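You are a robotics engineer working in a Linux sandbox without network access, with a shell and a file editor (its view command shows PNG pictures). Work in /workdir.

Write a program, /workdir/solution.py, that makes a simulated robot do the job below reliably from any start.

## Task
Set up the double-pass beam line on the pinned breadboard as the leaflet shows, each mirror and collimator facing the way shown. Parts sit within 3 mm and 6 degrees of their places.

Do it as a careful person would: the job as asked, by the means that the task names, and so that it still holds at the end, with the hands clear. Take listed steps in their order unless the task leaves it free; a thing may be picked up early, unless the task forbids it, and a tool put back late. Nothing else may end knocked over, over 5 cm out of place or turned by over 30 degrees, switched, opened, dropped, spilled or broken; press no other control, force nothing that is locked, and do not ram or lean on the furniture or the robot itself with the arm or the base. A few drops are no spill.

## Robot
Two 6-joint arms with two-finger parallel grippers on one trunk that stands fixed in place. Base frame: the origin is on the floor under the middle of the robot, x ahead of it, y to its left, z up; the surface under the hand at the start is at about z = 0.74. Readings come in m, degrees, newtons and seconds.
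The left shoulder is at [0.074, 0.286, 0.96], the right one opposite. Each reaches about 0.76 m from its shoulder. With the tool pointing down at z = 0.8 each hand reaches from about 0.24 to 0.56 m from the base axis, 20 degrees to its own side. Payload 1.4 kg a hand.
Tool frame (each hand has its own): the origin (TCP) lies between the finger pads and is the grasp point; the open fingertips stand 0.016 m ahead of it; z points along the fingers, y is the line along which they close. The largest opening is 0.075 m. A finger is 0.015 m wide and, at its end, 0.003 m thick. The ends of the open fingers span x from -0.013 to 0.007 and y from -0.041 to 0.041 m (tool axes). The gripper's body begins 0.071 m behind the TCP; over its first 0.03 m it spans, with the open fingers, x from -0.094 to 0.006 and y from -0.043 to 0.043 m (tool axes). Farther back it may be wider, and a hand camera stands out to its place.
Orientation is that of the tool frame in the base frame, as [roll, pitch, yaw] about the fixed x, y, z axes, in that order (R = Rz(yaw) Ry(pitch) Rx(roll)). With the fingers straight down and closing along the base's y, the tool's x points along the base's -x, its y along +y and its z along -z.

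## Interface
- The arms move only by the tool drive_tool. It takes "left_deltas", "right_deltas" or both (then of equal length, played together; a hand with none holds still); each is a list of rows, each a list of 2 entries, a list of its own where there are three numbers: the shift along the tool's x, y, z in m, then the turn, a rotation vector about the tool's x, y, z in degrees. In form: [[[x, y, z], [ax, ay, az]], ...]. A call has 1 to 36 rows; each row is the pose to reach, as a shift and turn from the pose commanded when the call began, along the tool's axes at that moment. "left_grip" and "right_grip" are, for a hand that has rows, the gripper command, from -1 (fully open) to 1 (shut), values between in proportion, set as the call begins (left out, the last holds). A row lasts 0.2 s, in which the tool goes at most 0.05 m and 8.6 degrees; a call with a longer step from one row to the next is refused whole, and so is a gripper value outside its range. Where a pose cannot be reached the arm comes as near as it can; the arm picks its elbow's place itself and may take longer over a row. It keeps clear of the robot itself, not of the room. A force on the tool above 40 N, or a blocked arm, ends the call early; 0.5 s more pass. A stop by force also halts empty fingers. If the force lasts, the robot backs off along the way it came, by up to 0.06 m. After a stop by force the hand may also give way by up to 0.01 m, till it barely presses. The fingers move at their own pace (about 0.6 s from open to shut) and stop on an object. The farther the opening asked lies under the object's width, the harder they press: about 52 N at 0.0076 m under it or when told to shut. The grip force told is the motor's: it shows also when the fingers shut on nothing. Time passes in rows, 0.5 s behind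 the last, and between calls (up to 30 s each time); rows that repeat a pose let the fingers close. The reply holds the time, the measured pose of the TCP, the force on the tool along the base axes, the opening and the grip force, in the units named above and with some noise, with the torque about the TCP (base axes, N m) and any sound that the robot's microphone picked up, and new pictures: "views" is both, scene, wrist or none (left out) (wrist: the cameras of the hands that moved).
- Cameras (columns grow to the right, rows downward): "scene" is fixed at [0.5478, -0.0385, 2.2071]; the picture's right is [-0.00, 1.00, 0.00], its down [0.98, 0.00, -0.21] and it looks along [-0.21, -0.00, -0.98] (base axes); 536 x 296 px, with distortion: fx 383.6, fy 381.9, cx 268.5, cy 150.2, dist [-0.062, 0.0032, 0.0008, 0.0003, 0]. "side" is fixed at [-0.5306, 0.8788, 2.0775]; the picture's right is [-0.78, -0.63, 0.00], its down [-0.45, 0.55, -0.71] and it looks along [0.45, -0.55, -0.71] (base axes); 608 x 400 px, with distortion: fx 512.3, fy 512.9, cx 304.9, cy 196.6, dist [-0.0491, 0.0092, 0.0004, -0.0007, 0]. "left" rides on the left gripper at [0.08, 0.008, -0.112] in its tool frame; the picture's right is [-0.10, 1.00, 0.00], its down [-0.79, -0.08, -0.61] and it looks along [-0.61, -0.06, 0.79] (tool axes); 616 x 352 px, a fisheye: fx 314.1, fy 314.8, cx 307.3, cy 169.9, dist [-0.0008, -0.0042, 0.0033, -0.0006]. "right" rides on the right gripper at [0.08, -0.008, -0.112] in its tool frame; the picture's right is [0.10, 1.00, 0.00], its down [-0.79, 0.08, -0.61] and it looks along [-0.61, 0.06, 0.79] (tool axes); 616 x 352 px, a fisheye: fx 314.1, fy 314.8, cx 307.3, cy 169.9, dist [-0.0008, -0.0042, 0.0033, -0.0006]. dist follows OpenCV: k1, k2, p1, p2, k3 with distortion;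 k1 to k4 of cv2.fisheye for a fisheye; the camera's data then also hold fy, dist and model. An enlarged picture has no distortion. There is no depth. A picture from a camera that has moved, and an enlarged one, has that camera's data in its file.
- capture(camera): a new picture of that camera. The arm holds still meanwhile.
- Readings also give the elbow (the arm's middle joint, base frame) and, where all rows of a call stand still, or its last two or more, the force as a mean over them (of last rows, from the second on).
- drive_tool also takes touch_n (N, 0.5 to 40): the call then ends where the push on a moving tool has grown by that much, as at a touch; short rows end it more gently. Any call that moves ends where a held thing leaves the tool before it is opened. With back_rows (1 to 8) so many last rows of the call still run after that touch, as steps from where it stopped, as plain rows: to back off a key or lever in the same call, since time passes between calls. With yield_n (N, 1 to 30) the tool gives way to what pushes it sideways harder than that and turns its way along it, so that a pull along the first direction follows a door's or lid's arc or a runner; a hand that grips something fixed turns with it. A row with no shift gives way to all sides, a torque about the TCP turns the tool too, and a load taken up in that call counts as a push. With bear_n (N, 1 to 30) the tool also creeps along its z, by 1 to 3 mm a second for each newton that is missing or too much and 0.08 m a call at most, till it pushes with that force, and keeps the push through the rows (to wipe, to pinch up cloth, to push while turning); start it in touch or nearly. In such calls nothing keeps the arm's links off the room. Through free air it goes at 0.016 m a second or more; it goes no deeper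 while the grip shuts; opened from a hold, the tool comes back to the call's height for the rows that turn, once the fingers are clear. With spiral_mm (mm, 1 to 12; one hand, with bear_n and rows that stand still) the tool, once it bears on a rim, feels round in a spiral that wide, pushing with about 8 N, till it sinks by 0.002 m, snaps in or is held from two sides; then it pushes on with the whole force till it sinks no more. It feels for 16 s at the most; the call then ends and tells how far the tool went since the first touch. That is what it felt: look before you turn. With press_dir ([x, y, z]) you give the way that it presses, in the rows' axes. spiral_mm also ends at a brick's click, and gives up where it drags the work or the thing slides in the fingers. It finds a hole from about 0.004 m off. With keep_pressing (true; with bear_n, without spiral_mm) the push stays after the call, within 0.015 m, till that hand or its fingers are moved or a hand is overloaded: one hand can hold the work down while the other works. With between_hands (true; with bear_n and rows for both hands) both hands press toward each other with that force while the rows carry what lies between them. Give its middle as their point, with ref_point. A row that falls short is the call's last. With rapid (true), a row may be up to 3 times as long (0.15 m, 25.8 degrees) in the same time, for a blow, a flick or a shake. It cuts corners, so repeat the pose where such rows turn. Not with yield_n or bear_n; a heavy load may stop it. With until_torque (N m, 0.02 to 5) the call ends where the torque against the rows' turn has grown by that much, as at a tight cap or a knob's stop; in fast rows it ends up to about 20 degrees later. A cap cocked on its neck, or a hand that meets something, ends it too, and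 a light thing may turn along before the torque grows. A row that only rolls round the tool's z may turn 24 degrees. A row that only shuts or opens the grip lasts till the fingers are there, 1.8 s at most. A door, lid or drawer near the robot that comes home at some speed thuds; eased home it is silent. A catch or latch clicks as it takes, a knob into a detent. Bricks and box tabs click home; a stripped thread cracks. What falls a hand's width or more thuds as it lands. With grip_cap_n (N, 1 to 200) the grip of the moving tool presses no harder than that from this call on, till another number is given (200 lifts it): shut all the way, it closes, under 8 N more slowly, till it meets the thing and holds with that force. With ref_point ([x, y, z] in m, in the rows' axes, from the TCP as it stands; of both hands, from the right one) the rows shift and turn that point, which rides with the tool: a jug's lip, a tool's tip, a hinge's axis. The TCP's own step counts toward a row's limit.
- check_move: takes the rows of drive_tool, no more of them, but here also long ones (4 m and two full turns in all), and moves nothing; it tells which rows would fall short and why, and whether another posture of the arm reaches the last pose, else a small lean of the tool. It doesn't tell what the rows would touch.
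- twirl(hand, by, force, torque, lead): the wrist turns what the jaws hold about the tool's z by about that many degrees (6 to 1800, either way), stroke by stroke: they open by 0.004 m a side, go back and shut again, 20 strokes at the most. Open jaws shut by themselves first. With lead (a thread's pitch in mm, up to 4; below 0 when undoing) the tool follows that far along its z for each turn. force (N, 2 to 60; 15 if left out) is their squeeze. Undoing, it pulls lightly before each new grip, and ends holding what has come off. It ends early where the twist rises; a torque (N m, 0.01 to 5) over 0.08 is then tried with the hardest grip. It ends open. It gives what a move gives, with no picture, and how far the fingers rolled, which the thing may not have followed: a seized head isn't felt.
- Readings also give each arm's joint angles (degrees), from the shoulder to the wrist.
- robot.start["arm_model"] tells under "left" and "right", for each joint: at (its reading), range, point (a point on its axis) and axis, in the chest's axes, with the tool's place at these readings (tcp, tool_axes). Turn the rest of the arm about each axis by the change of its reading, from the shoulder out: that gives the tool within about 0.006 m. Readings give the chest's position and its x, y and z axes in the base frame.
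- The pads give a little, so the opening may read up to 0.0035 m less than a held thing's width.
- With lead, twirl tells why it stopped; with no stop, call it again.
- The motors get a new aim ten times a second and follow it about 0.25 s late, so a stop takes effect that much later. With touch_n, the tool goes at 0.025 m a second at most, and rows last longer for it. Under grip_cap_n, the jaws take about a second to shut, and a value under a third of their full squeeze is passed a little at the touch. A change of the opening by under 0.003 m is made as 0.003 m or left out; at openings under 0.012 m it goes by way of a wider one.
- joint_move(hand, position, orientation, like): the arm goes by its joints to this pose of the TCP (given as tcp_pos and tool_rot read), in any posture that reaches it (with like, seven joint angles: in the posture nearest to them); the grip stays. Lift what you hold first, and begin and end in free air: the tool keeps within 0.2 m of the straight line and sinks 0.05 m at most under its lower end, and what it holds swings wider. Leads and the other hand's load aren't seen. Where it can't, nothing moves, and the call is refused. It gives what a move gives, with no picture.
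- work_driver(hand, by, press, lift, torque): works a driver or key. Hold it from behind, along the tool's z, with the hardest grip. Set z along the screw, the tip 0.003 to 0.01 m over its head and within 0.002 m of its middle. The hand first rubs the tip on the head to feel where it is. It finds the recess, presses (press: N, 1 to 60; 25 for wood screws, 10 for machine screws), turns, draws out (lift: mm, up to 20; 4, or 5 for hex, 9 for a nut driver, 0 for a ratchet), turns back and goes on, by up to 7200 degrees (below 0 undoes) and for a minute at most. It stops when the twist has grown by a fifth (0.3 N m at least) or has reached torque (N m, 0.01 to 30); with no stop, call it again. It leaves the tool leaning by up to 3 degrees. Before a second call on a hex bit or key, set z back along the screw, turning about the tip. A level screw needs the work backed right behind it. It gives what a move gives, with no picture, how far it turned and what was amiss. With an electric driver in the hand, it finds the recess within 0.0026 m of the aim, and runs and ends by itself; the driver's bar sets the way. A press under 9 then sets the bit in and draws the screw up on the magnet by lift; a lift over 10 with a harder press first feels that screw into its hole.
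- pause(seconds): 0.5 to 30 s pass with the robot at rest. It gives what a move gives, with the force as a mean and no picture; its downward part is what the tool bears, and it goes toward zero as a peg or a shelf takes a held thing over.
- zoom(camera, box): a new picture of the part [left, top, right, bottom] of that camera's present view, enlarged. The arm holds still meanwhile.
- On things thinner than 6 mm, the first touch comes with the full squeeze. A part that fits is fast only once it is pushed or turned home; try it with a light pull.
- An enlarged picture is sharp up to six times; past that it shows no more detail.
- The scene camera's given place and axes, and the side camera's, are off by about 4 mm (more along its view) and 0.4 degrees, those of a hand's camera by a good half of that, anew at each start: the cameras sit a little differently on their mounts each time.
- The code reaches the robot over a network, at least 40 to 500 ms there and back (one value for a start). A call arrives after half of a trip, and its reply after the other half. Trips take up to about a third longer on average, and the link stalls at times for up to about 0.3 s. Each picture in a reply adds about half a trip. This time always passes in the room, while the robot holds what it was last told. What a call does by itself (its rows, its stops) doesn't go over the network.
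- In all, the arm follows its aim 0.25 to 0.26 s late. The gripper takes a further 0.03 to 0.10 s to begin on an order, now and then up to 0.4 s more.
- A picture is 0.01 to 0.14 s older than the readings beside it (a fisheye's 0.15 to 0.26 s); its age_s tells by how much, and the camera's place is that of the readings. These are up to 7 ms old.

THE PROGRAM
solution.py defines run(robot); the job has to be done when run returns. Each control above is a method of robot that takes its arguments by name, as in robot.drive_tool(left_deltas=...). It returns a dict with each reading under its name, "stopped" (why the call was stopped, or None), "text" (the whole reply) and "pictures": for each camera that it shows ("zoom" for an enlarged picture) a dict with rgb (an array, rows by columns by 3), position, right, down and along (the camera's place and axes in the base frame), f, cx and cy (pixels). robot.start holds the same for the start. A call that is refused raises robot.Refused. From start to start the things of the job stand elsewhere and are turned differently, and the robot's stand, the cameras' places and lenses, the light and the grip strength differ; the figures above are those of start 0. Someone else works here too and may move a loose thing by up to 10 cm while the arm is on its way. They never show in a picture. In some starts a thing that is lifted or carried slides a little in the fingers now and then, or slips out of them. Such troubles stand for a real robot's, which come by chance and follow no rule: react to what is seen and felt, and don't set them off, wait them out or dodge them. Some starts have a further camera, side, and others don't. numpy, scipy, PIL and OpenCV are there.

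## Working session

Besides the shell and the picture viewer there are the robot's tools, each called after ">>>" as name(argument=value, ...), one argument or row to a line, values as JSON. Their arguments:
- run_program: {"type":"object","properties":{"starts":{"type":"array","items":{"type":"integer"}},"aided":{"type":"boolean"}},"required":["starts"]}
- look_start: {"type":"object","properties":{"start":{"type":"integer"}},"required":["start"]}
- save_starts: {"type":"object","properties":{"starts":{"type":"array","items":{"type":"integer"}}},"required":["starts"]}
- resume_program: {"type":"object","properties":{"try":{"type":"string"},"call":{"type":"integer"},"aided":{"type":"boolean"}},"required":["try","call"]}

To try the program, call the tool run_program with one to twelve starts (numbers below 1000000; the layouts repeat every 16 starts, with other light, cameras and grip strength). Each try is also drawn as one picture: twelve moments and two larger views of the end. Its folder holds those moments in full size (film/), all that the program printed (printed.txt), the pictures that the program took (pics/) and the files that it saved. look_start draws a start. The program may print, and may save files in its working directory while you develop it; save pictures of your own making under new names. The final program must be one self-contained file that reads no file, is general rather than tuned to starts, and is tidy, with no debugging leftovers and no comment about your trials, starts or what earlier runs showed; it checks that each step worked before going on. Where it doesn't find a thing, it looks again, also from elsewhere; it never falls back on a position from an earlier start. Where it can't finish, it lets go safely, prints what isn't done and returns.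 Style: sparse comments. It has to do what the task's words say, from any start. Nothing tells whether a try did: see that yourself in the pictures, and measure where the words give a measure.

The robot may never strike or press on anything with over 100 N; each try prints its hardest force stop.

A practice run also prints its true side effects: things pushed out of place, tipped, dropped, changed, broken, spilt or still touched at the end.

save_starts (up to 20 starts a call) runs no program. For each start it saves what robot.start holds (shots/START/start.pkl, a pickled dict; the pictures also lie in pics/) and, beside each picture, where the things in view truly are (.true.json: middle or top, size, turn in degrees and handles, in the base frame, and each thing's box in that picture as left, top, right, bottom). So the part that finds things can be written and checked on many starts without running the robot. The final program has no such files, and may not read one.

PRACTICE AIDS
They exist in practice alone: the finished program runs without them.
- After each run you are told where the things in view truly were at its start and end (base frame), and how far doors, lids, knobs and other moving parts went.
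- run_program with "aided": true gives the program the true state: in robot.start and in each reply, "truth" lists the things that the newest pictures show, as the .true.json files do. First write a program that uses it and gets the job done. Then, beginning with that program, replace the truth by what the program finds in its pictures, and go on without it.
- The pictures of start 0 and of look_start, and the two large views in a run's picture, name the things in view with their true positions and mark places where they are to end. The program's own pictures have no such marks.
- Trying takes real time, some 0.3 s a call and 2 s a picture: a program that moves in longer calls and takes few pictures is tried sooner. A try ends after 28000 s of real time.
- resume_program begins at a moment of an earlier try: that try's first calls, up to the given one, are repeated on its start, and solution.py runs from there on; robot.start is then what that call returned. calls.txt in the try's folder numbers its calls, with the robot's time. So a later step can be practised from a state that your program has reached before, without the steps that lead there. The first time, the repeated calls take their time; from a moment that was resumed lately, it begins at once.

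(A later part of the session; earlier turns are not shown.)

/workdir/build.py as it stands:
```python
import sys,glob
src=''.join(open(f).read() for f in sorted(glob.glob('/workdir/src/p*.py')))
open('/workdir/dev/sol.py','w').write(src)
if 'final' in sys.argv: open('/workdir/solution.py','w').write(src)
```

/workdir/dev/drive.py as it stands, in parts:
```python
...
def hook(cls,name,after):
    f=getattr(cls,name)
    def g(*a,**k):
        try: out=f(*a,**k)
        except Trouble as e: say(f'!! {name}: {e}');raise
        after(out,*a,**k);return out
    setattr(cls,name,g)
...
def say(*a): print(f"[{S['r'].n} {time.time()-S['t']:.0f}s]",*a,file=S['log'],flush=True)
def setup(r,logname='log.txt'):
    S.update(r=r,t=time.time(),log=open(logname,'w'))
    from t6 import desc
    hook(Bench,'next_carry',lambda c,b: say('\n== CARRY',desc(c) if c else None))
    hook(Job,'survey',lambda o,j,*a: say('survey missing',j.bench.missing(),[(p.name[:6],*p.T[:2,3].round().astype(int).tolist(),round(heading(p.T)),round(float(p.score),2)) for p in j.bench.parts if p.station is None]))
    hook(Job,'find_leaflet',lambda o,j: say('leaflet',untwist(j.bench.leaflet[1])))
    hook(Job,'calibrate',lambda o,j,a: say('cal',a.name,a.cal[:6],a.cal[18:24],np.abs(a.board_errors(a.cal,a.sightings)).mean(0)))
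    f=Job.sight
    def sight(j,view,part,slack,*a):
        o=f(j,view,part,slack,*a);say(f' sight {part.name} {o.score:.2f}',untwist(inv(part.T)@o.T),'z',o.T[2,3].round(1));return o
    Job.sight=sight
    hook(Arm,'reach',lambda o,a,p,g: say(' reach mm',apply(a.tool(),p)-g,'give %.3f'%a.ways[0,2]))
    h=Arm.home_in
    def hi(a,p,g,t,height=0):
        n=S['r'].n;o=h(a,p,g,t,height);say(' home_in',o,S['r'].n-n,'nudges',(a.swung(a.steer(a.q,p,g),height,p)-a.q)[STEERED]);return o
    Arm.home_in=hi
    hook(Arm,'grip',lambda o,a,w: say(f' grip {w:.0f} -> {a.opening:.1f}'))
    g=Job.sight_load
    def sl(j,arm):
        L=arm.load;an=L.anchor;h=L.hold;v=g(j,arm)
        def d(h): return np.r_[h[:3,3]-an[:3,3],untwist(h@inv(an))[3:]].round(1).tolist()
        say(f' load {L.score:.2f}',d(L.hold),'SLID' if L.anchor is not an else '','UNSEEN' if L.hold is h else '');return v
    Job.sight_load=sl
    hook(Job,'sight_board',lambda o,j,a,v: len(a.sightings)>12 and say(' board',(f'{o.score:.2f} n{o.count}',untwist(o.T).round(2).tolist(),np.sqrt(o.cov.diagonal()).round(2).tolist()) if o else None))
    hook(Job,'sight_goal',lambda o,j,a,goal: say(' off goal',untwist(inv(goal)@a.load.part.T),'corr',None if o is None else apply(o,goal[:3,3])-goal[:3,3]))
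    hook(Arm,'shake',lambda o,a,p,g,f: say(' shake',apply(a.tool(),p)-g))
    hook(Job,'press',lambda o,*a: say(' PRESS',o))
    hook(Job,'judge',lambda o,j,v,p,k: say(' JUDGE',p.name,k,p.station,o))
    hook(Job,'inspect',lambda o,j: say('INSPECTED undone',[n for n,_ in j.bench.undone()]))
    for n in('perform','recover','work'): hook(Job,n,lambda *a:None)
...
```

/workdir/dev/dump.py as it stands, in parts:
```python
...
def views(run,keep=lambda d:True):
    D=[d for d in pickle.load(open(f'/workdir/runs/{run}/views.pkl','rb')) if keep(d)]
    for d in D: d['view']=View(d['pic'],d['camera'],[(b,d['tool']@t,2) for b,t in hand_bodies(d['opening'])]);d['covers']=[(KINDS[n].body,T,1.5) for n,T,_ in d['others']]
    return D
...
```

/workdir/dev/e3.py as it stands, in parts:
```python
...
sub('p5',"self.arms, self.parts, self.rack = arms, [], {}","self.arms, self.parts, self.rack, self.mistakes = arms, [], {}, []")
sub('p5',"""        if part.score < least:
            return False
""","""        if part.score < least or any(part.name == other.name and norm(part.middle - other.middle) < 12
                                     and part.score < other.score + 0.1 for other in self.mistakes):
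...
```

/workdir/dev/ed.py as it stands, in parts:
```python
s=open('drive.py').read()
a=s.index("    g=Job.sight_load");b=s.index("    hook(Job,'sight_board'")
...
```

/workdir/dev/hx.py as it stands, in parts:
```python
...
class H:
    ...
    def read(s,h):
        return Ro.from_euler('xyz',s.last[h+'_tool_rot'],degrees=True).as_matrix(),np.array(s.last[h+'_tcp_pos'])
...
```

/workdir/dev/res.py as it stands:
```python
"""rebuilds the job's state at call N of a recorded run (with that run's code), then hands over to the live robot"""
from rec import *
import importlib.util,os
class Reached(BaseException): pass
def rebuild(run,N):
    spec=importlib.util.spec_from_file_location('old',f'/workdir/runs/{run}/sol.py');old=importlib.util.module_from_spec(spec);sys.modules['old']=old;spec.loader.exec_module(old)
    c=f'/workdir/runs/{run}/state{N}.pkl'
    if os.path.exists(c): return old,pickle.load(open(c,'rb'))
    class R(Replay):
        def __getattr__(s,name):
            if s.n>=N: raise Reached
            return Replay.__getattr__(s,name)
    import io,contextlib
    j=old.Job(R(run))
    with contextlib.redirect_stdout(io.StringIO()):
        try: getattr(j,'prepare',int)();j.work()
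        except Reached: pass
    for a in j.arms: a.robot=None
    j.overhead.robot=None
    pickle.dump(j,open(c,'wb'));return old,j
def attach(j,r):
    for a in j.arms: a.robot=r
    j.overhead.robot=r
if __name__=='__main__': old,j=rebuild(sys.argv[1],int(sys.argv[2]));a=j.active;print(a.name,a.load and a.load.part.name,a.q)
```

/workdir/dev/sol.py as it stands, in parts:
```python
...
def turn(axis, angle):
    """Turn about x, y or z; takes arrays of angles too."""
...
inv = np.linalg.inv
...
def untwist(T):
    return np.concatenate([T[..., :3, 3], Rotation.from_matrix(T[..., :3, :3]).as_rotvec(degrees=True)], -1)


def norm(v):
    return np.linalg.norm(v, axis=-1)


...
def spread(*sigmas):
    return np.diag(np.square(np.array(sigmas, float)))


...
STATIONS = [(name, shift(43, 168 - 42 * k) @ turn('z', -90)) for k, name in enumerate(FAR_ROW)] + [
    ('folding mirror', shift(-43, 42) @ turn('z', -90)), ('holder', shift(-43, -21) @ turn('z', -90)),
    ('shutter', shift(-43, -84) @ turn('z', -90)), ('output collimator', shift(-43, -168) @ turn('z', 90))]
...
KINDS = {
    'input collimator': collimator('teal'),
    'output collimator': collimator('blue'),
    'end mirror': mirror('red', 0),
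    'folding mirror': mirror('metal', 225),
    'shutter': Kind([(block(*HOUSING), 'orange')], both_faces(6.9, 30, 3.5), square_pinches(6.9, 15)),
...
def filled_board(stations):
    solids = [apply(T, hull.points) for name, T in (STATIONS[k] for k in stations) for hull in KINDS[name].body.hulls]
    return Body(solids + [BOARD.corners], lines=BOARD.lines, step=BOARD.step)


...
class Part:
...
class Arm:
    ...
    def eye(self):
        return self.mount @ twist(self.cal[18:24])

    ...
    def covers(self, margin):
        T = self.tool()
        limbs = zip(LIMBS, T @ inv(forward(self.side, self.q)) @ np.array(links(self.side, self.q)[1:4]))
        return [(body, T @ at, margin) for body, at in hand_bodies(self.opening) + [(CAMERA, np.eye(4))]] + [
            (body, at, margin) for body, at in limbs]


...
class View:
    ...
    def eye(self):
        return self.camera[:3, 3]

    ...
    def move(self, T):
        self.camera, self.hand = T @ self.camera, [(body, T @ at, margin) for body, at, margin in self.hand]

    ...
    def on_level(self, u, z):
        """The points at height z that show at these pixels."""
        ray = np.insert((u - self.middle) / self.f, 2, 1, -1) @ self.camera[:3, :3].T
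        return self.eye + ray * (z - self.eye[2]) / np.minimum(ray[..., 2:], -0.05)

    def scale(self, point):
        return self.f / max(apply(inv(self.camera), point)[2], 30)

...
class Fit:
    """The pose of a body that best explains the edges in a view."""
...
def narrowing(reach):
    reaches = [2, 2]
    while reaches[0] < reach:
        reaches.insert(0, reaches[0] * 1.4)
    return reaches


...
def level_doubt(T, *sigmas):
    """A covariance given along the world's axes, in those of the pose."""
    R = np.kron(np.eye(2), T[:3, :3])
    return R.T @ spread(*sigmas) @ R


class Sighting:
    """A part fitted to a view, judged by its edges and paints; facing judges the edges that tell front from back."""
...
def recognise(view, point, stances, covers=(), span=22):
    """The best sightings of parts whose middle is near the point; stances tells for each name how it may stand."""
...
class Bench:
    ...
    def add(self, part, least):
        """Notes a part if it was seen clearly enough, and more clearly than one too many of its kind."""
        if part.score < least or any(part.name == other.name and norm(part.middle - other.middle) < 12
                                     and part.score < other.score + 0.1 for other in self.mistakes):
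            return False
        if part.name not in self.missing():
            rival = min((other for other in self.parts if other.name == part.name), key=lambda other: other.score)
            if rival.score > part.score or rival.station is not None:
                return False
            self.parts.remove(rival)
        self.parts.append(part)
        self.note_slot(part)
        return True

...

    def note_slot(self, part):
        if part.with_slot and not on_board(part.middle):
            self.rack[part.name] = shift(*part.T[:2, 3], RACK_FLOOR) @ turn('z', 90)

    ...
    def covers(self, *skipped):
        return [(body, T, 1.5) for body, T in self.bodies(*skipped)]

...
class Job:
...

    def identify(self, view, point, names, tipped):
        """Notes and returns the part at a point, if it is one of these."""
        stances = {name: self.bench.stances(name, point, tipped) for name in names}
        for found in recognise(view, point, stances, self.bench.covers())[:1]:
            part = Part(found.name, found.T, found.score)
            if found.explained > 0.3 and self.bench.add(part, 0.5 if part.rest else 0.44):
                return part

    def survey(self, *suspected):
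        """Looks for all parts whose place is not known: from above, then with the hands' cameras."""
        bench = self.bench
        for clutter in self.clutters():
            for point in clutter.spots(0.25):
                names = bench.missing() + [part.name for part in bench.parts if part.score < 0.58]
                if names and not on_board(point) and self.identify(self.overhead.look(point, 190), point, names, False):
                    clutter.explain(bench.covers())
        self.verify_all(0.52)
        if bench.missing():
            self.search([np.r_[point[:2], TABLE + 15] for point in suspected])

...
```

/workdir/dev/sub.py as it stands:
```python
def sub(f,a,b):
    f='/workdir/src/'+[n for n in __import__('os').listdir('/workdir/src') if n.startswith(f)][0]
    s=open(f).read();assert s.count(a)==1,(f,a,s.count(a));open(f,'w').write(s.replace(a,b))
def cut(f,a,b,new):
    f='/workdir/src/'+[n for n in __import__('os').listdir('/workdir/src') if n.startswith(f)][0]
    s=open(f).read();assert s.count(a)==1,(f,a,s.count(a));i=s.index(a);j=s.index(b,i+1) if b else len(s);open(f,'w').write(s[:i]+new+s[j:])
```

```bash
cd /workdir/dev && cat > t37.py <<'E'
from dump import *
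import sol
for run in sys.argv[1:]:
    D=None;D=views(run,lambda d:d['what']=='seated');seen=set();A=[]
    for d in D:
        v=d['view']
        if d['n'] in seen: continue
        seen.add(d['n']);st=[(n,T,k) for n,T,k in d['others'] if k is not None];loose=[(KINDS[n].body,T,1.5) for n,T,k in d['others'] if k is None]
        if not st: continue
        goal=min((G for n,T in STATIONS if n==d['name'] for G in(T,T@turn('z',180))),key=lambda G:norm(untwist(inv(G)@d['T'])))
        def off():
            s=Sighting(v,d['name'],goal,level_doubt(goal,2,2,.6,.2,.2,4),2,d['covers']);return norm((s.T-goal)[:2,3])
        b=off();row=[b]
        for dbt in(spread(1,1,1,.3,.3,.3),spread(2,2,2,.5,.5,.5)):
            f=Fit(v,filled_board(tuple(k for *_,k in st)),np.eye(4),dbt,narrowing(3*v.scale(v.on_level(v.middle,0))),loose+[(KINDS[d['name']].body,d['T'],1.5)])
            if f.score>.45: v.move(inv(f.T));row.append(off());v.move(f.T)
            else: row.append(b)
        A.append(row)
    print(run,len(A),np.percentile(A,(50,90,100),0).T.round(1).tolist())
E
export OMP_NUM_THREADS=1 OPENBLAS_NUM_THREADS=1; (python3 t37.py 024_start50 024_start57 > o1.txt 2>&1 & python3 t37.py 024_start53 024_start54 > o2.txt 2>&1 & wait); cat o1.txt o2.txt
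```

```text
024_start50 48 [[1.2, 2.5, 2.7], [0.7, 1.2, 1.6], [0.7, 1.2, 1.6]]
024_start57 23 [[0.8, 1.3, 2.0], [0.7, 1.3, 1.4], [0.7, 1.3, 1.4]]
024_start53 22 [[1.0, 1.5, 1.9], [0.5, 1.2, 1.5], [0.6, 1.2, 1.5]]
024_start54 29 [[0.8, 1.6, 2.2], [0.8, 1.3, 1.4], [0.9, 1.3, 1.4]]
```

```bash
cd /workdir/dev && cat > e9.py <<'E'
from sub import *
sub('p5','''        if part.score < least or any(part.name == other.name and norm(part.middle - other.middle) < 12
                                     and part.score < other.score + 0.1 for other in self.mistakes):
            return False
''','''        if part.score < least:
            return False
''')
sub('p5','''    def note_slot(self, part):''','''    def refuted(self, part):
        return any(part.name == other.name and norm(part.middle - other.middle) < 12 for other in self.mistakes)

    def note_slot(self, part):''')
cut('p6','    def identify(self','    def survey','''    def identify(self, view, point, names, close):
        """Notes and returns the part at a point, if it is one of these. A close view also tells a part that lies."""
        bench = self.bench
        stances = {name: bench.stances(name, point, close) for name in names}
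        for found in recognise(view, point, stances, bench.covers())[:1]:
            part = Part(found.name, found.T, found.score)
            if found.explained > 0.3 and (close or not bench.refuted(part)) and bench.add(part, 0.5 if part.rest else 0.44):
                return part

''')
s=open('drive.py').read()
s=s.replace("    hook(Job,'find_leaflet'","    hook(Job,'identify',lambda o,j,v,p,n,c: c and say(' identify',p[:2].round(),n,o and (o.name,o.T[:3,3].round(),o.rest,round(float(o.score),2))))\n    hook(Job,'verify',lambda o,j,p: say(' VERIFY',p.name,p in j.bench.parts))\n    hook(Job,'find_leaflet'")
open('drive.py','w').write(s)
E
python3 e9.py && python3 ../build.py && python3 -m pyflakes sol.py 2>&1 | head; cat ../solution.py; cd ..; du -sh runs
```

```text
python3.13: No module named pyflakes
import sys; sys.path.insert(0,'/workdir/dev')
from drive import run
9.4G	runs
```

>>> run_program(
  starts=[64,65,66,67,68,69,70,71,72,73,74,75],
)

```text
start 64: the program ran to its end; ended at 1734 s after 695 calls; force stops 0; side effects: none; picture: runs/025_start64/film.png
truly, at the start (base frame, m): input collimator middle [0.378, 0.308, 0.763], turned 151.0 degrees; isolator middle [0.306, 0.056, 0.762], turned -73.0 degrees; splitter block middle [0.293, 0.169, 0.762], turned 0.0 degrees; modulator middle [0.245, -0.396, 0.766], turned -67.0 degrees; iris mount middle [0.57, 0.077, 0.767], turned -5.0 degrees; end mirror middle [0.472, 0.277, 0.763], turned -162.0 degrees; folding mirror middle [0.329, -0.214, 0.763], turned 61.0 degrees; shutter block middle [0.235, -0.036, 0.763], turned -138.0 degrees; output collimator middle [0.319, -0.357, 0.763], turned 174.0 degrees; slotted holder middle [0.385, 0.176, 0.757], turned -15.0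 degrees; slotted holder middle [0.467, 0.196, 0.757], turned -153.0 degrees; slotted holder middle [0.246, 0.275, 0.757], turned -73.0 degrees; slotted holder middle [0.277, -0.095, 0.757], turned 80.0 degrees; half-wave plate middle [0.489, -0.374, 0.77], turned -90.0 degrees; framed lens middle [0.489, -0.326, 0.77], turned -90.0 degrees; quarter-wave plate middle [0.417, -0.326, 0.77], turned -90.0 degrees
truly, at the end (base frame, m): input collimator middle [0.501, 0.112, 0.775], turned -90.0 degrees; isolator middle [0.501, 0.066, 0.774], turned -91.0 degrees; splitter block middle [0.501, -0.018, 0.774], turned -90.0 degrees; modulator middle [0.501, -0.06, 0.778], turned -91.0 degrees; iris mount middle [0.501, -0.186, 0.779], turned -89.0 degrees; end mirror middle [0.501, -0.23, 0.775], turned -90.0 degrees; folding mirror middle [0.415, -0.014, 0.775], turned -90.0 degrees; shutter block middle [0.415, -0.144, 0.775], turned 90.0 degrees; output collimator middle [0.415, -0.232, 0.775], turned 90.0 degrees; slotted holder middle [0.501, -0.144, 0.769], turned -90.0 degrees; slotted holder middle [0.501, 0.024, 0.769], turned -90.0 degrees; slotted holder middle [0.415, -0.081, 0.769], turned -90.0 degrees; slotted holder middle [0.501, -0.102, 0.769], turned 90.0 degrees; half-wave plate middle [0.501, 0.024, 0.784], turned -90.0 degrees; framed lens middle [0.501, -0.102, 0.784], turned -90.0 degrees; quarter-wave plate middle [0.501, -0.144, 0.784], turned -90.0 degrees
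the shutter is not where it was seen

start 65: the program ran to its end; ended at 1938 s after 721 calls; force stops 0; side effects: none; picture: runs/025_start65/film.png
truly, at the start (base frame, m): input collimator middle [0.622, -0.057, 0.763], turned 20.0 degrees; isolator middle [0.279, -0.2, 0.762], turned -14.0 degrees; splitter block middle [0.373, 0.127, 0.762], turned 130.0 degrees; modulator middle [0.352, -0.053, 0.766], turned -179.0 degrees; iris mount middle [0.374, 0.223, 0.767], turned -165.0 degrees; end mirror middle [0.306, 0.242, 0.763], turned 8.0 degrees; folding mirror middle [0.356, -0.242, 0.763], turned 139.0 degrees; shutter block middle [0.439, 0.302, 0.763], turned -132.0 degrees; output collimator middle [0.273, -0.125, 0.763], turned -130.0 degrees; slotted holder middle [0.608, 0.256, 0.757], turned -152.0 degrees; slotted holder middle [0.372, 0.416, 0.757], turned 58.0 degrees; slotted holder middle [0.532, 0.307, 0.757], turned 48.0 degrees; slotted holder middle [0.36, 0.046, 0.757], turned 27.0 degrees; half-wave plate middle [0.539, -0.274, 0.77], turned -90.0 degrees; framed lens middle [0.539, -0.226, 0.77], turned -90.0 degrees; quarter-wave plate middle [0.467, -0.226, 0.77], turned -90.0 degrees
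truly, at the end (base frame, m): input collimator middle [0.551, 0.212, 0.775], turned -90.0 degrees; isolator middle [0.551, 0.166, 0.774], turned 89.0 degrees; splitter block middle [0.551, 0.082, 0.774], turned 90.0 degrees; modulator middle [0.551, 0.04, 0.778], turned -90.0 degrees; iris mount middle [0.551, -0.086, 0.779], turned 90.0 degrees; end mirror middle [0.551, -0.13, 0.775], turned -90.0 degrees; folding mirror middle [0.465, 0.086, 0.775], turned -90.0 degrees; shutter block middle [0.465, -0.044, 0.775], turned -90.0 degrees; output collimator middle [0.465, -0.132, 0.775], turned 90.0 degrees; slotted holder middle [0.551, -0.002, 0.769], turned -90.0 degrees; slotted holder middle [0.551, -0.044, 0.769], turned 90.0 degrees; slotted holder middle [0.465, 0.019, 0.769], turned 90.0 degrees; slotted holder middle [0.551, 0.124, 0.769], turned 90.0 degrees; half-wave plate middle [0.551, 0.123, 0.784], turned -90.0 degrees; framed lens middle [0.551, -0.002, 0.784], turned -90.0 degrees; quarter-wave plate middle [0.552, -0.044, 0.784], turned -90.0 degrees
the left arm was stopped: stopped in row 7 (left hand): the held thing left the tool; the commanded pose is now the measured one

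start 66: the program ran to its end; ended at 2192 s after 836 calls; force stops 0; side effects: none; picture: runs/025_start66/film.png
truly, at the start (base frame, m): input collimator middle [0.701, 0.263, 0.763], turned -1.0 degrees; isolator middle [0.389, -0.033, 0.762], turned -32.0 degrees; splitter block middle [0.335, 0.171, 0.762], turned -156.0 degrees; modulator middle [0.396, -0.355, 0.766], turned 106.0 degrees; iris mount middle [0.356, 0.036, 0.767], turned -77.0 degrees; end mirror middle [0.436, 0.296, 0.763], turned 135.0 degrees; folding mirror middle [0.32, -0.217, 0.763], turned -137.0 degrees; shutter block middle [0.36, -0.136, 0.763], turned -42.0 degrees; output collimator middle [0.419, -0.243, 0.763], turned -153.0 degrees; slotted holder middle [0.446, 0.065, 0.757], turned -56.0 degrees; slotted holder middle [0.419, 0.217, 0.757], turned 58.0 degrees; slotted holder middle [0.4, 0.143, 0.757], turned 11.0 degrees; slotted holder middle [0.534, 0.336, 0.757], turned -2.0 degrees; half-wave plate middle [0.589, -0.324, 0.77], turned -90.0 degrees; framed lens middle [0.589, -0.276, 0.77], turned -90.0 degrees; quarter-wave plate middle [0.517, -0.276, 0.77], turned -90.0 degrees
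truly, at the end (base frame, m): input collimator middle [0.601, 0.162, 0.775], turned -90.0 degrees; isolator middle [0.601, 0.116, 0.774], turned 89.0 degrees; splitter block middle [0.601, 0.032, 0.774], turned -90.0 degrees; modulator middle [0.601, -0.01, 0.778], turned 90.0 degrees; iris mount middle [0.601, -0.136, 0.779], turned -90.0 degrees; end mirror middle [0.601, -0.18, 0.775], turned -90.0 degrees; folding mirror middle [0.515, 0.036, 0.775], turned -90.0 degrees; shutter block middle [0.515, -0.094, 0.775], turned -90.0 degrees; output collimator middle [0.515, -0.182, 0.775], turned 90.0 degrees; slotted holder middle [0.601, -0.052, 0.769], turned -90.0 degrees; slotted holder middle [0.515, -0.031, 0.769], turned 90.0 degrees; slotted holder middle [0.601, -0.094, 0.769], turned -90.0 degrees; slotted holder middle [0.601, 0.074, 0.769], turned -90.0 degrees; half-wave plate middle [0.601, 0.074, 0.784], turned -90.0 degrees; framed lens middle [0.601, -0.052, 0.784], turned -90.0 degrees; quarter-wave plate middle [0.601, -0.095, 0.784], turned -90.0 degrees
the iris did not go home
the holder is not where it was seen

start 67: the program ran to its end; ended at 1524 s after 648 calls; force stops 0; side effects: none; picture: runs/025_start67/film.png
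truly, at the start (base frame, m): input collimator middle [0.578, 0.104, 0.763], turned -88.0 degrees; isolator middle [0.296, -0.358, 0.762], turned 41.0 degrees; splitter block middle [0.236, -0.145, 0.762], turned 149.0 degrees; modulator middle [0.313, -0.178, 0.766], turned 106.0 degrees; iris mount middle [0.254, 0.004, 0.767], turned 126.0 degrees; end mirror middle [0.476, 0.129, 0.763], turned 75.0 degrees; folding mirror middle [0.257, -0.427, 0.763], turned 74.0 degrees; shutter block middle [0.311, 0.173, 0.763], turned 178.0 degrees; output collimator middle [0.291, -0.275, 0.763], turned -143.0 degrees; slotted holder middle [0.559, -0.217, 0.757], turned 175.0 degrees; slotted holder middle [0.478, 0.205, 0.757], turned -112.0 degrees; slotted holder middle [0.331, 0.076, 0.757], turned -101.0 degrees; slotted holder middle [0.371, 0.168, 0.757], turned -4.0 degrees; half-wave plate middle [0.489, -0.424, 0.77], turned -90.0 degrees; framed lens middle [0.489, -0.376, 0.77], turned -90.0 degrees; quarter-wave plate middle [0.417, -0.376, 0.77], turned -90.0 degrees
truly, at the end (base frame, m): input collimator middle [0.501, 0.062, 0.775], turned -90.0 degrees; isolator middle [0.501, 0.016, 0.774], turned 91.0 degrees; splitter block middle [0.501, -0.068, 0.774], turned 90.0 degrees; modulator middle [0.501, -0.11, 0.778], turned 91.0 degrees; iris mount middle [0.501, -0.236, 0.779], turned 91.0 degrees; end mirror middle [0.501, -0.28, 0.775], turned -91.0 degrees; folding mirror middle [0.415, -0.064, 0.775], turned -90.0 degrees; shutter block middle [0.415, -0.194, 0.775], turned 90.0 degrees; output collimator middle [0.415, -0.282, 0.775], turned 90.0 degrees; slotted holder middle [0.501, -0.152, 0.769], turned 90.0 degrees; slotted holder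 middle [0.415, -0.131, 0.769], turned 90.0 degrees; slotted holder middle [0.501, -0.194, 0.769], turned -90.0 degrees; slotted holder middle [0.501, -0.026, 0.769], turned -90.0 degrees; half-wave plate middle [0.501, -0.027, 0.784], turned -90.0 degrees; framed lens middle [0.501, -0.153, 0.784], turned -89.0 degrees; quarter-wave plate middle [0.501, -0.194, 0.784], turned -90.0 degrees

start 68: the program ran to its end; ended at 1628 s after 649 calls; force stops 0; side effects: none; picture: runs/025_start68/film.png
truly, at the start (base frame, m): input collimator middle [0.36, 0.251, 0.763], turned -177.0 degrees; isolator middle [0.292, -0.12, 0.762], turned 152.0 degrees; splitter block middle [0.39, 0.172, 0.762], turned -126.0 degrees; modulator middle [0.623, -0.367, 0.766], turned 179.0 degrees; iris mount middle [0.363, -0.169, 0.767], turned 13.0 degrees; end mirror middle [0.32, 0.078, 0.763], turned -104.0 degrees; folding mirror middle [0.296, -0.262, 0.763], turned 49.0 degrees; shutter block middle [0.545, 0.271, 0.763], turned -19.0 degrees; output collimator middle [0.296, -0.374, 0.763], turned -63.0 degrees; slotted holder middle [0.477, 0.268, 0.757], turned -124.0 degrees; slotted holder middle [0.295, 0.282, 0.757], turned 98.0 degrees; slotted holder middle [0.693, 0.166, 0.757], turned 136.0 degrees; slotted holder middle [0.348, -0.021, 0.757], turned -128.0 degrees; half-wave plate middle [0.539, -0.374, 0.77], turned -90.0 degrees; framed lens middle [0.539, -0.326, 0.77], turned -90.0 degrees; quarter-wave plate middle [0.467, -0.326, 0.77], turned -90.0 degrees
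truly, at the end (base frame, m): input collimator middle [0.551, 0.112, 0.775], turned -90.0 degrees; isolator middle [0.551, 0.066, 0.774], turned -90.0 degrees; splitter block middle [0.551, -0.018, 0.774], turned -90.0 degrees; modulator middle [0.551, -0.06, 0.778], turned -90.0 degrees; iris mount middle [0.551, -0.186, 0.779], turned -90.0 degrees; end mirror middle [0.551, -0.23, 0.775], turned -91.0 degrees; folding mirror middle [0.465, -0.014, 0.775], turned -90.0 degrees; shutter block middle [0.465, -0.144, 0.775], turned -90.0 degrees; output collimator middle [0.465, -0.232, 0.775], turned 90.0 degrees; slotted holder middle [0.551, 0.024, 0.769], turned -90.0 degrees; slotted holder middle [0.551, -0.144, 0.769], turned 90.0 degrees; slotted holder middle [0.465, -0.081, 0.769], turned 90.0 degrees; slotted holder middle [0.551, -0.102, 0.769], turned -90.0 degrees; half-wave plate middle [0.551, 0.024, 0.784], turned -90.0 degrees; framed lens middle [0.551, -0.102, 0.784], turned -90.0 degrees; quarter-wave plate middle [0.551, -0.144, 0.784], turned -89.0 degrees

start 69: the program ran to its end; ended at 2469 s after 896 calls; force stops 0; side effects: none; picture: runs/025_start69/film.png
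truly, at the start (base frame, m): input collimator middle [0.643, 0.183, 0.763], turned 134.0 degrees; isolator middle [0.377, -0.109, 0.762], turned 100.0 degrees; splitter block middle [0.327, 0.025, 0.762], turned -112.0 degrees; modulator middle [0.327, -0.26, 0.766], turned 127.0 degrees; iris mount middle [0.585, 0.245, 0.767], turned 93.0 degrees; end mirror middle [0.471, 0.204, 0.763], turned 105.0 degrees; folding mirror middle [0.434, -0.333, 0.763], turned -36.0 degrees; shutter block middle [0.396, 0.21, 0.763], turned -27.0 degrees; output collimator middle [0.406, -0.172, 0.763], turned 120.0 degrees; slotted holder middle [0.558, 0.183, 0.757], turned 89.0 degrees; slotted holder middle [0.751, 0.181, 0.757], turned 60.0 degrees; slotted holder middle [0.39, 0.298, 0.757], turned 88.0 degrees; slotted holder middle [0.412, -0.021, 0.757], turned -137.0 degrees; half-wave plate middle [0.589, -0.374, 0.77], turned -90.0 degrees; framed lens middle [0.589, -0.326, 0.77], turned -90.0 degrees; quarter-wave plate middle [0.517, -0.326, 0.77], turned -90.0 degrees
truly, at the end (base frame, m): input collimator middle [0.601, 0.112, 0.775], turned -90.0 degrees; isolator middle [0.601, 0.066, 0.774], turned 90.0 degrees; splitter block middle [0.601, -0.018, 0.774], turned 90.0 degrees; modulator middle [0.601, -0.06, 0.778], turned 90.0 degrees; iris mount middle [0.601, -0.186, 0.779], turned -90.0 degrees; end mirror middle [0.601, -0.23, 0.775], turned -90.0 degrees; folding mirror middle [0.515, -0.014, 0.775], turned -90.0 degrees; shutter block middle [0.515, -0.144, 0.775], turned -90.0 degrees; output collimator middle [0.515, -0.232, 0.775], turned 90.0 degrees; slotted holder middle [0.601, 0.024, 0.769], turned 90.0 degrees; slotted holder middle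 [0.515, -0.081, 0.769], turned -90.0 degrees; slotted holder middle [0.601, -0.102, 0.769], turned 90.0 degrees; slotted holder middle [0.601, -0.144, 0.769], turned 90.0 degrees; half-wave plate middle [0.601, 0.024, 0.784], turned -90.0 degrees; framed lens middle [0.601, -0.102, 0.784], turned -89.0 degrees; quarter-wave plate middle [0.601, -0.144, 0.784], turned -90.0 degrees
the holder has shifted too much in the fingers
the holder did not go home

start 70: the program ran to its end; ended at 2085 s after 795 calls; force stops 0; side effects: none; picture: runs/025_start70/film.png
truly, at the start (base frame, m): input collimator middle [0.468, -0.06, 0.763], turned -131.0 degrees; isolator middle [0.727, 0.093, 0.762], turned 106.0 degrees; splitter block middle [0.388, -0.1, 0.762], turned -108.0 degrees; modulator middle [0.396, -0.279, 0.766], turned -36.0 degrees; iris mount middle [0.406, 0.078, 0.767], turned 79.0 degrees; end mirror middle [0.496, 0.187, 0.763], turned -175.0 degrees; folding mirror middle [0.482, -0.375, 0.763], turned -132.0 degrees; shutter block middle [0.572, 0.195, 0.763], turned 110.0 degrees; output collimator middle [0.477, -0.148, 0.763], turned -129.0 degrees; slotted holder middle [0.473, 0.05, 0.757], turned -158.0 degrees; slotted holder middle [0.461, 0.274, 0.757], turned -116.0 degrees; slotted holder middle [0.666, 0.173, 0.757], turned -104.0 degrees; slotted holder middle [0.393, -0.186, 0.757], turned 93.0 degrees; half-wave plate middle [0.639, -0.374, 0.77], turned -90.0 degrees; framed lens middle [0.639, -0.326, 0.77], turned -90.0 degrees; quarter-wave plate middle [0.567, -0.326, 0.77], turned -90.0 degrees
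truly, at the end (base frame, m): input collimator middle [0.651, 0.112, 0.775], turned -90.0 degrees; isolator middle [0.651, 0.066, 0.774], turned 90.0 degrees; splitter block middle [0.651, -0.018, 0.774], turned -90.0 degrees; modulator middle [0.651, -0.06, 0.778], turned -90.0 degrees; iris mount middle [0.651, -0.186, 0.779], turned 90.0 degrees; end mirror middle [0.651, -0.23, 0.775], turned -91.0 degrees; folding mirror middle [0.565, -0.014, 0.775], turned -90.0 degrees; shutter block middle [0.565, -0.144, 0.775], turned 91.0 degrees; output collimator middle [0.565, -0.232, 0.775], turned 90.0 degrees; slotted holder middle [0.651, -0.102, 0.769], turned 90.0 degrees; slotted holder middle [0.651, 0.024, 0.769], turned -90.0 degrees; slotted holder middle [0.565, -0.081, 0.769], turned -90.0 degrees; slotted holder middle [0.651, -0.144, 0.769], turned 90.0 degrees; half-wave plate middle [0.651, 0.024, 0.784], turned -89.0 degrees; framed lens middle [0.651, -0.102, 0.784], turned -90.0 degrees; quarter-wave plate middle [0.651, -0.145, 0.784], turned -90.0 degrees

start 71: the program ran to its end; ended at 2280 s after 884 calls; force stops 0; side effects: none; picture: runs/025_start71/film.png
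truly, at the start (base frame, m): input collimator middle [0.486, 0.159, 0.763], turned -172.0 degrees; isolator middle [0.266, -0.239, 0.762], turned -114.0 degrees; splitter block middle [0.401, 0.23, 0.762], turned 118.0 degrees; modulator middle [0.584, -0.324, 0.766], turned -148.0 degrees; iris mount middle [0.271, 0.034, 0.767], turned 38.0 degrees; end mirror middle [0.381, 0.143, 0.763], turned 63.0 degrees; folding mirror middle [0.246, -0.413, 0.763], turned -160.0 degrees; shutter block middle [0.229, 0.166, 0.763], turned -13.0 degrees; output collimator middle [0.316, -0.152, 0.763], turned -30.0 degrees; slotted holder middle [0.286, -0.037, 0.757], turned 82.0 degrees; slotted holder middle [0.325, 0.258, 0.757], turned 49.0 degrees; slotted holder middle [0.556, 0.223, 0.757], turned -137.0 degrees; slotted holder middle [0.289, -0.315, 0.757], turned 42.0 degrees; half-wave plate middle [0.489, -0.424, 0.77], turned -90.0 degrees; framed lens middle [0.489, -0.376, 0.77], turned -90.0 degrees; quarter-wave plate middle [0.417, -0.376, 0.77], turned -90.0 degrees
truly, at the end (base frame, m): input collimator middle [0.501, 0.062, 0.775], turned -90.0 degrees; isolator middle [0.501, 0.016, 0.774], turned -90.0 degrees; splitter block middle [0.501, -0.068, 0.774], turned 90.0 degrees; modulator middle [0.501, -0.11, 0.778], turned -90.0 degrees; iris mount middle [0.501, -0.236, 0.779], turned -90.0 degrees; end mirror middle [0.501, -0.28, 0.775], turned -90.0 degrees; folding mirror middle [0.415, -0.064, 0.775], turned -90.0 degrees; shutter block middle [0.415, -0.194, 0.775], turned 90.0 degrees; output collimator middle [0.415, -0.282, 0.775], turned 90.0 degrees; slotted holder middle [0.501, -0.194, 0.769], turned 90.0 degrees; slotted holder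 middle [0.501, -0.026, 0.769], turned 90.0 degrees; slotted holder middle [0.415, -0.131, 0.769], turned 90.0 degrees; slotted holder middle [0.501, -0.152, 0.769], turned 90.0 degrees; half-wave plate middle [0.5, -0.027, 0.784], turned -90.0 degrees; framed lens middle [0.501, -0.153, 0.784], turned -90.0 degrees; quarter-wave plate middle [0.501, -0.195, 0.784], turned -90.0 degrees
the green frame did not go home
the green frame did not go home

start 72: the program ran to its end; ended at 1976 s after 828 calls; force stops 0; side effects: none; picture: runs/025_start72/film.png
truly, at the start (base frame, m): input collimator middle [0.518, 0.397, 0.763], turned 83.0 degrees; isolator middle [0.439, 0.04, 0.762], turned -175.0 degrees; splitter block middle [0.326, 0.149, 0.762], turned -39.0 degrees; modulator middle [0.431, 0.19, 0.766], turned 63.0 degrees; iris mount middle [0.36, -0.086, 0.767], turned 162.0 degrees; end mirror middle [0.376, 0.33, 0.763], turned 90.0 degrees; folding mirror middle [0.657, -0.193, 0.763], turned -145.0 degrees; shutter block middle [0.357, 0.059, 0.763], turned 71.0 degrees; output collimator middle [0.678, -0.096, 0.763], turned -23.0 degrees; slotted holder middle [0.618, 0.311, 0.757], turned -84.0 degrees; slotted holder middle [0.504, 0.318, 0.757], turned -168.0 degrees; slotted holder middle [0.648, 0.38, 0.757], turned 46.0 degrees; slotted holder middle [0.444, 0.269, 0.757], turned 89.0 degrees; half-wave plate middle [0.589, -0.274, 0.77], turned -90.0 degrees; framed lens middle [0.589, -0.226, 0.77], turned -90.0 degrees; quarter-wave plate middle [0.517, -0.226, 0.77], turned -90.0 degrees
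truly, at the end (base frame, m): input collimator middle [0.601, 0.212, 0.775], turned -90.0 degrees; isolator middle [0.601, 0.166, 0.774], turned -90.0 degrees; splitter block middle [0.601, 0.082, 0.774], turned -90.0 degrees; modulator middle [0.601, 0.041, 0.778], turned 90.0 degrees; iris mount middle [0.601, -0.086, 0.779], turned 90.0 degrees; end mirror middle [0.601, -0.13, 0.775], turned -90.0 degrees; folding mirror middle [0.515, 0.086, 0.775], turned -90.0 degrees; shutter block middle [0.515, -0.044, 0.775], turned 90.0 degrees; output collimator middle [0.515, -0.132, 0.775], turned 90.0 degrees; slotted holder middle [0.601, -0.002, 0.769], turned -90.0 degrees; slotted holder middle [0.601, 0.124, 0.769], turned -91.0 degrees; slotted holder middle [0.515, 0.019, 0.769], turned -90.0 degrees; slotted holder middle [0.601, -0.044, 0.769], turned 90.0 degrees; half-wave plate middle [0.601, 0.124, 0.784], turned -91.0 degrees; framed lens middle [0.601, -0.002, 0.784], turned -90.0 degrees; quarter-wave plate middle [0.601, -0.044, 0.784], turned -90.0 degrees
the green frame did not go home

start 73: the program ran to its end; ended at 1778 s after 754 calls; force stops 0; side effects: none; picture: runs/025_start73/film.png
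truly, at the start (base frame, m): input collimator middle [0.765, 0.21, 0.763], turned 162.0 degrees; isolator middle [0.377, 0.077, 0.762], turned 84.0 degrees; splitter block middle [0.341, 0.196, 0.762], turned 39.0 degrees; modulator middle [0.681, -0.37, 0.766], turned 16.0 degrees; iris mount middle [0.38, -0.14, 0.767], turned -64.0 degrees; end mirror middle [0.499, 0.183, 0.763], turned 169.0 degrees; folding mirror middle [0.407, -0.373, 0.763], turned -156.0 degrees; shutter block middle [0.424, -0.08, 0.763], turned 69.0 degrees; output collimator middle [0.373, -0.296, 0.763], turned 62.0 degrees; slotted holder middle [0.456, 0.278, 0.757], turned 37.0 degrees; slotted holder middle [0.362, 0.282, 0.757], turned -123.0 degrees; slotted holder middle [0.586, 0.286, 0.757], turned -23.0 degrees; slotted holder middle [0.383, -0.225, 0.757], turned 140.0 degrees; half-wave plate middle [0.589, -0.374, 0.77], turned -90.0 degrees; framed lens middle [0.589, -0.326, 0.77], turned -90.0 degrees; quarter-wave plate middle [0.517, -0.326, 0.77], turned -90.0 degrees
truly, at the end (base frame, m): input collimator middle [0.601, 0.112, 0.775], turned -90.0 degrees; isolator middle [0.601, 0.066, 0.774], turned 90.0 degrees; splitter block middle [0.601, -0.018, 0.774], turned 90.0 degrees; modulator middle [0.601, -0.06, 0.778], turned 90.0 degrees; iris mount middle [0.601, -0.186, 0.779], turned -90.0 degrees; end mirror middle [0.601, -0.23, 0.775], turned -90.0 degrees; folding mirror middle [0.515, -0.014, 0.775], turned -90.0 degrees; shutter block middle [0.515, -0.144, 0.775], turned 90.0 degrees; output collimator middle [0.515, -0.232, 0.775], turned 90.0 degrees; slotted holder middle [0.601, 0.024, 0.769], turned 90.0 degrees; slotted holder middle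 [0.601, -0.102, 0.769], turned 90.0 degrees; slotted holder middle [0.515, -0.081, 0.769], turned -90.0 degrees; slotted holder middle [0.601, -0.144, 0.769], turned 90.0 degrees; half-wave plate middle [0.601, 0.024, 0.784], turned -90.0 degrees; framed lens middle [0.601, -0.102, 0.784], turned -90.0 degrees; quarter-wave plate middle [0.601, -0.144, 0.784], turned -90.0 degrees

start 74: the program ran to its end; ended at 12624 s after 8828 calls; force stops 0; side effects: none; picture: runs/025_start74/film.png
truly, at the start (base frame, m): input collimator middle [0.245, 0.052, 0.763], turned -92.0 degrees; isolator middle [0.215, -0.268, 0.762], turned 12.0 degrees; splitter block middle [0.293, 0.319, 0.762], turned 129.0 degrees; modulator middle [0.28, -0.033, 0.766], turned -164.0 degrees; iris mount middle [0.199, 0.184, 0.767], turned -101.0 degrees; end mirror middle [0.541, 0.28, 0.763], turned 121.0 degrees; folding mirror middle [0.529, -0.24, 0.763], turned 62.0 degrees; shutter block middle [0.216, 0.374, 0.763], turned 126.0 degrees; output collimator middle [0.263, -0.151, 0.763], turned -134.0 degrees; slotted holder middle [0.265, 0.248, 0.757], turned 70.0 degrees; slotted holder middle [0.376, 0.301, 0.757], turned -62.0 degrees; slotted holder middle [0.466, 0.367, 0.757], turned -134.0 degrees; slotted holder middle [0.536, -0.028, 0.757], turned -55.0 degrees; half-wave plate middle [0.439, -0.274, 0.77], turned -90.0 degrees; framed lens middle [0.439, -0.226, 0.77], turned -90.0 degrees; quarter-wave plate middle [0.367, -0.226, 0.77], turned -90.0 degrees
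truly, at the end (base frame, m): input collimator middle [0.451, 0.212, 0.775], turned -90.0 degrees; isolator middle [0.215, -0.268, 0.762], turned 12.0 degrees; splitter block middle [0.451, 0.082, 0.774], turned 90.0 degrees; modulator middle [0.451, 0.04, 0.778], turned -90.0 degrees; iris mount middle [0.199, 0.184, 0.767], turned -101.0 degrees; end mirror middle [0.541, 0.28, 0.763], turned 121.0 degrees; folding mirror middle [0.529, -0.24, 0.763], turned 62.0 degrees; shutter block middle [0.216, 0.374, 0.763], turned 126.0 degrees; output collimator middle [0.263, -0.151, 0.763], turned -134.0 degrees; slotted holder middle [0.265, 0.248, 0.757], turned 70.0 degrees; slotted holder middle [0.451, 0.124, 0.769], turned -89.0 degrees; slotted holder middle [0.451, -0.002, 0.769], turned -90.0 degrees; slotted holder middle [0.451, -0.044, 0.769], turned -90.0 degrees; half-wave plate middle [0.439, -0.274, 0.77], turned -90.0 degrees; framed lens middle [0.439, -0.226, 0.77], turned -90.0 degrees; quarter-wave plate middle [0.367, -0.226, 0.77], turned -90.0 degrees
 not where it was seen
the iris is not where it was seen
the iris is not where it was seen
the iris is not where it was seen
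the iris is not where it was seen
the iris is not where it was seen
the iris is not where it was seen
the iris is not where it was seen
the iris is not where it was seen
the iris is not where it was seen
the iris is not where it was seen
the iris is not where it was seen
the iris is not where it was seen
the iris is not where it was seen
the iris is not where it was seen
the iris is not where it was seen
the iris is not where it was seen
the iris is not where it was seen
the iris is not where it was seen
the iris is not where it was seen
the iris is not where it was seen
the iris is not where it was seen
the iris is not where it was seen
the iris is not where it was seen
the iris is not where it was seen
the iris is not where it was seen
the iris is not where it was seen
the iris is not where it was seen
the iris is not where it was seen
the iris is not where it was seen
the iris is not where it was seen
the iris is not where it was seen
the iris is not where it was seen
the iris is not where it was seen
the iris is not where it was seen
the iris is not where it was seen
the iris is not where it was seen
the iris is not where it was seen
the iris is not where it was seen
the iris is not where it was seen
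the iris is not where it was seen
the iris is not where it was seen
the iris is not where it was seen
the iris is not where it was seen
the iris is not where it was seen
the iris is not where it was seen
the iris is not where it was seen
the iris is not where it was seen
the iris is not where it was seen
the iris is not where it was seen
the iris is not where it was seen
the iris is not where it was seen
the iris is not where it was seen
the iris is not where it was seen
not done: the isolator at x 43, y 126 mm on the breadboard
not done: the iris at x 43, y -126 mm on the breadboard
not done: the end mirror at x 43, y -168 mm on the breadboard
not done: the folding mirror at x -43, y 42 mm on the breadboard
not done: the holder at x -43, y -21 mm on the breadboard
not done: the shutter at x -43, y -84 mm on the breadboard
not done: the output collimator at x -43, y -168 mm on the breadboard
not done: the red frame at x 43, y 84 mm on the breadboard
not done: the blue frame at x 43, y -42 mm on the breadboard
not done: the yellow frame at x 43, y -84 mm on the breadboard
not done: the green frame at x -43, y -21 mm on the breadboard

start 75: the program ran to its end; ended at 1913 s after 843 calls; force stops 0; side effects: none; picture: runs/025_start75/film.png
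truly, at the start (base frame, m): input collimator middle [0.502, 0.361, 0.763], turned -19.0 degrees; isolator middle [0.626, 0.193, 0.762], turned 40.0 degrees; splitter block middle [0.358, 0.287, 0.762], turned 154.0 degrees; modulator middle [0.336, -0.102, 0.766], turned 59.0 degrees; iris mount middle [0.308, 0.179, 0.767], turned 3.0 degrees; end mirror middle [0.414, 0.383, 0.763], turned 22.0 degrees; folding mirror middle [0.308, -0.027, 0.763], turned -59.0 degrees; shutter block middle [0.336, 0.364, 0.763], turned -124.0 degrees; output collimator middle [0.368, 0.081, 0.763], turned 75.0 degrees; slotted holder middle [0.338, 0.445, 0.757], turned 164.0 degrees; slotted holder middle [0.382, 0.146, 0.757], turned -63.0 degrees; slotted holder middle [0.536, 0.421, 0.757], turned -89.0 degrees; slotted holder middle [0.368, 0.212, 0.757], turned 94.0 degrees; half-wave plate middle [0.539, -0.224, 0.77], turned -90.0 degrees; framed lens middle [0.539, -0.176, 0.77], turned -90.0 degrees; quarter-wave plate middle [0.467, -0.176, 0.77], turned -90.0 degrees
truly, at the end (base frame, m): input collimator middle [0.551, 0.262, 0.775], turned -90.0 degrees; isolator middle [0.551, 0.216, 0.774], turned 90.0 degrees; splitter block middle [0.551, 0.132, 0.774], turned 90.0 degrees; modulator middle [0.551, 0.09, 0.778], turned 90.0 degrees; iris mount middle [0.551, -0.036, 0.779], turned -90.0 degrees; end mirror middle [0.551, -0.08, 0.775], turned -89.0 degrees; folding mirror middle [0.465, 0.136, 0.775], turned -91.0 degrees; shutter block middle [0.465, 0.006, 0.775], turned -90.0 degrees; output collimator middle [0.465, -0.082, 0.775], turned 90.0 degrees; slotted holder middle [0.551, 0.006, 0.769], turned 90.0 degrees; slotted holder middle [0.465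, 0.069, 0.769], turned -90.0 degrees; slotted holder middle [0.551, 0.174, 0.769], turned -90.0 degrees; slotted holder middle [0.551, 0.048, 0.769], turned 90.0 degrees; half-wave plate middle [0.551, 0.174, 0.784], turned -90.0 degrees; framed lens middle [0.552, 0.048, 0.784], turned -90.0 degrees; quarter-wave plate middle [0.551, 0.006, 0.784], turned -90.0 degrees
the green frame did not go home
```

```bash
cd /workdir && grep -nE 'CARRY|!!|survey|identify|VERIFY|sight iris' runs/025_start74/log.txt | cut -c1-190 | head -48; for s in 64 65 66 67 68 69 70 71 72 73 75; do echo -n "$s: "; grep -cE 'PRESS True' runs/025_start$s/log.txt | tr '\n' ' '; grep -cE 'PRESS False' runs/025_start$s/log.txt | tr '\n' ' '; grep -c VERIFY runs/025_start$s/log.txt | tr '\n' ' '; grep -c identify runs/025_start$s/log.txt | tr '\n' ' '; grep INSPECTED runs/025_start$s/log.txt | cut -d' ' -f5- | tr '\n' ' '; echo; done
```

```text
4:[116 228s] survey missing [] [('yellow', -41, -265, -90, 0.72), ('output', -147, -193, -134, 0.73), ('modula', -127, -72, 16, 0.66), ('blue f', 31, -265, -90, 0.66), ('foldin', 123, -276, 
6:== CARRY holder>2 l c0.4 tilt10/10 w14 room79/67
33:== CARRY holder>5 l c0.4 tilt5/5 w14 room68/26
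60:== CARRY modulato>4 l c0.5 tilt10/10 w24 room80/56
87:== CARRY input co>0 l c0.5 tilt11/10 w30 room72/63
114:== CARRY holder>6 r c0.5 tilt20/20 w14 room33/81
141:== CARRY splitter>3 l c0.9 tilt5/5 w24 room49/52
168:== CARRY iris>7 r c1.3 tilt5/5 w7 room14/20
169:[285 616s]  sight iris 0.31 [ 0.01  1.38 -0.17  0.16 -0.1  -1.24] z -12.2
170:[285 616s] !! perform: the iris is not where it was seen
171:[324 651s]  identify [-205.  147.] ['iris'] ('iris', array([-212.,  146.,  -12.]), 0, 0.8)
172:[326 654s]  sight iris 0.68 [-0.62  0.56 -0.17  0.02 -0.1  -0.2 ] z -11.8
173:[326 654s]  VERIFY iris True
174:[326 654s] survey missing [] [('yellow', -41, -265, -90, 0.72), ('output', -147, -193, -134, 0.73), ('blue f', 31, -265, -90, 0.66), ('foldin', 123, -276, 62, 0.66), ('isolat', -192, -30
176:== CARRY iris>7 r c1.3 tilt5/5 w7 room13/20
177:[331 665s]  sight iris 0.12 [-0.06 -1.99 -0.18  0.02  0.1  -5.27] z -12.0
178:[331 665s] !! perform: the iris is not where it was seen
179:[372 703s]  identify [-205.  147.] ['iris'] ('iris', array([-212.,  146.,  -12.]), 0, 0.8)
180:[374 706s]  sight iris 0.69 [ 0.68 -0.44 -0.12 -0.03  0.16 -0.19] z -11.8
181:[374 706s]  VERIFY iris True
182:[374 706s] survey missing [] [('yellow', -41, -265, -90, 0.72), ('output', -147, -193, -134, 0.73), ('blue f', 31, -265, -90, 0.66), ('foldin', 123, -276, 62, 0.66), ('isolat', -192, -30
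184:== CARRY iris>7 r c1.3 tilt5/5 w7 room13/20
185:[379 717s]  sight iris 0.12 [-1.27  2.02 -0.21 -0.03 -0.13 -1.99] z -12.0
186:[379 717s] !! perform: the iris is not where it was seen
187:[419 755s]  identify [-205.  147.] ['iris'] ('iris', array([-212.,  146.,  -12.]), 0, 0.8)
188:[421 758s]  sight iris 0.66 [ 0.17 -0.88  0.    0.06  0.08 -0.25] z -11.7
189:[421 758s]  VERIFY iris True
190:[421 758s] survey missing [] [('yellow', -41, -265, -90, 0.72), ('output', -147, -193, -134, 0.73), ('blue f', 31, -265, -90, 0.66), ('foldin', 123, -276, 62, 0.66), ('isolat', -192, -30
192:== CARRY iris>7 r c1.3 tilt5/5 w7 room14/20
193:[426 768s]  sight iris 0.14 [-1.28  1.31 -0.29 -0.02 -0.05 -1.1 ] z -12.0
194:[426 768s] !! perform: the iris is not where it was seen
195:[467 805s]  identify [-205.  147.] ['iris'] ('iris', array([-212.,  146.,  -12.]), 0, 0.81)
196:[469 807s]  sight iris 0.67 [-0.06  0.54 -0.13 -0.05 -0.14 -0.26] z -11.8
197:[469 807s]  VERIFY iris True
198:[469 807s] survey missing [] [('yellow', -41, -265, -90, 0.72), ('output', -147, -193, -134, 0.73), ('blue f', 31, -265, -90, 0.66), ('foldin', 123, -276, 62, 0.66), ('isolat', -192, -30
200:== CARRY iris>7 r c1.3 tilt5/5 w7 room14/20
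201:[474 819s]  sight iris 0.13 [ 1.16 -1.28 -0.21  0.04  0.06 -1.16] z -12.0
202:[474 819s] !! perform: the iris is not where it was seen
203:[515 856s]  identify [-205.  147.] ['iris'] ('iris', array([-212.,  146.,  -12.]), 0, 0.8)
204:[517 859s]  sight iris 0.65 [-0.69  0.49  0.01 -0.02 -0.05 -0.1 ] z -11.7
205:[517 859s]  VERIFY iris True
206:[517 859s] survey missing [] [('yellow', -41, -265, -90, 0.72), ('output', -147, -193, -134, 0.73), ('blue f', 31, -265, -90, 0.66), ('foldin', 123, -276, 62, 0.66), ('isolat', -192, -30
208:== CARRY iris>7 r c1.3 tilt5/5 w7 room14/20
209:[522 871s]  sight iris 0.14 [ 1.33 -1.69 -0.27  0.01  0.02 -1.33] z -12.0
210:[522 872s] !! perform: the iris is not where it was seen
211:[562 912s]  identify [-205.  147.] ['iris'] ('iris', array([-212.,  146.,  -12.]), 0, 0.83)
212:[564 914s]  sight iris 0.67 [-0.63  0.26 -0.1  -0.08 -0.1  -0.26] z -11.7
213:[564 914s]  VERIFY iris True
64: 17 0 0 0 [] 
65: 17 2 0 0 [] 
66: 17 6 0 0 [] 
67: 17 0 1 0 [] 
68: 17 0 0 0 [] 
69: 17 9 0 0 [] 
70: 17 4 1 0 [] 
71: 18 19 0 0 [] 
72: 18 6 0 0 [] 
73: 17 2 0 0 [] 
75: 18 7 0 0 [] 
```

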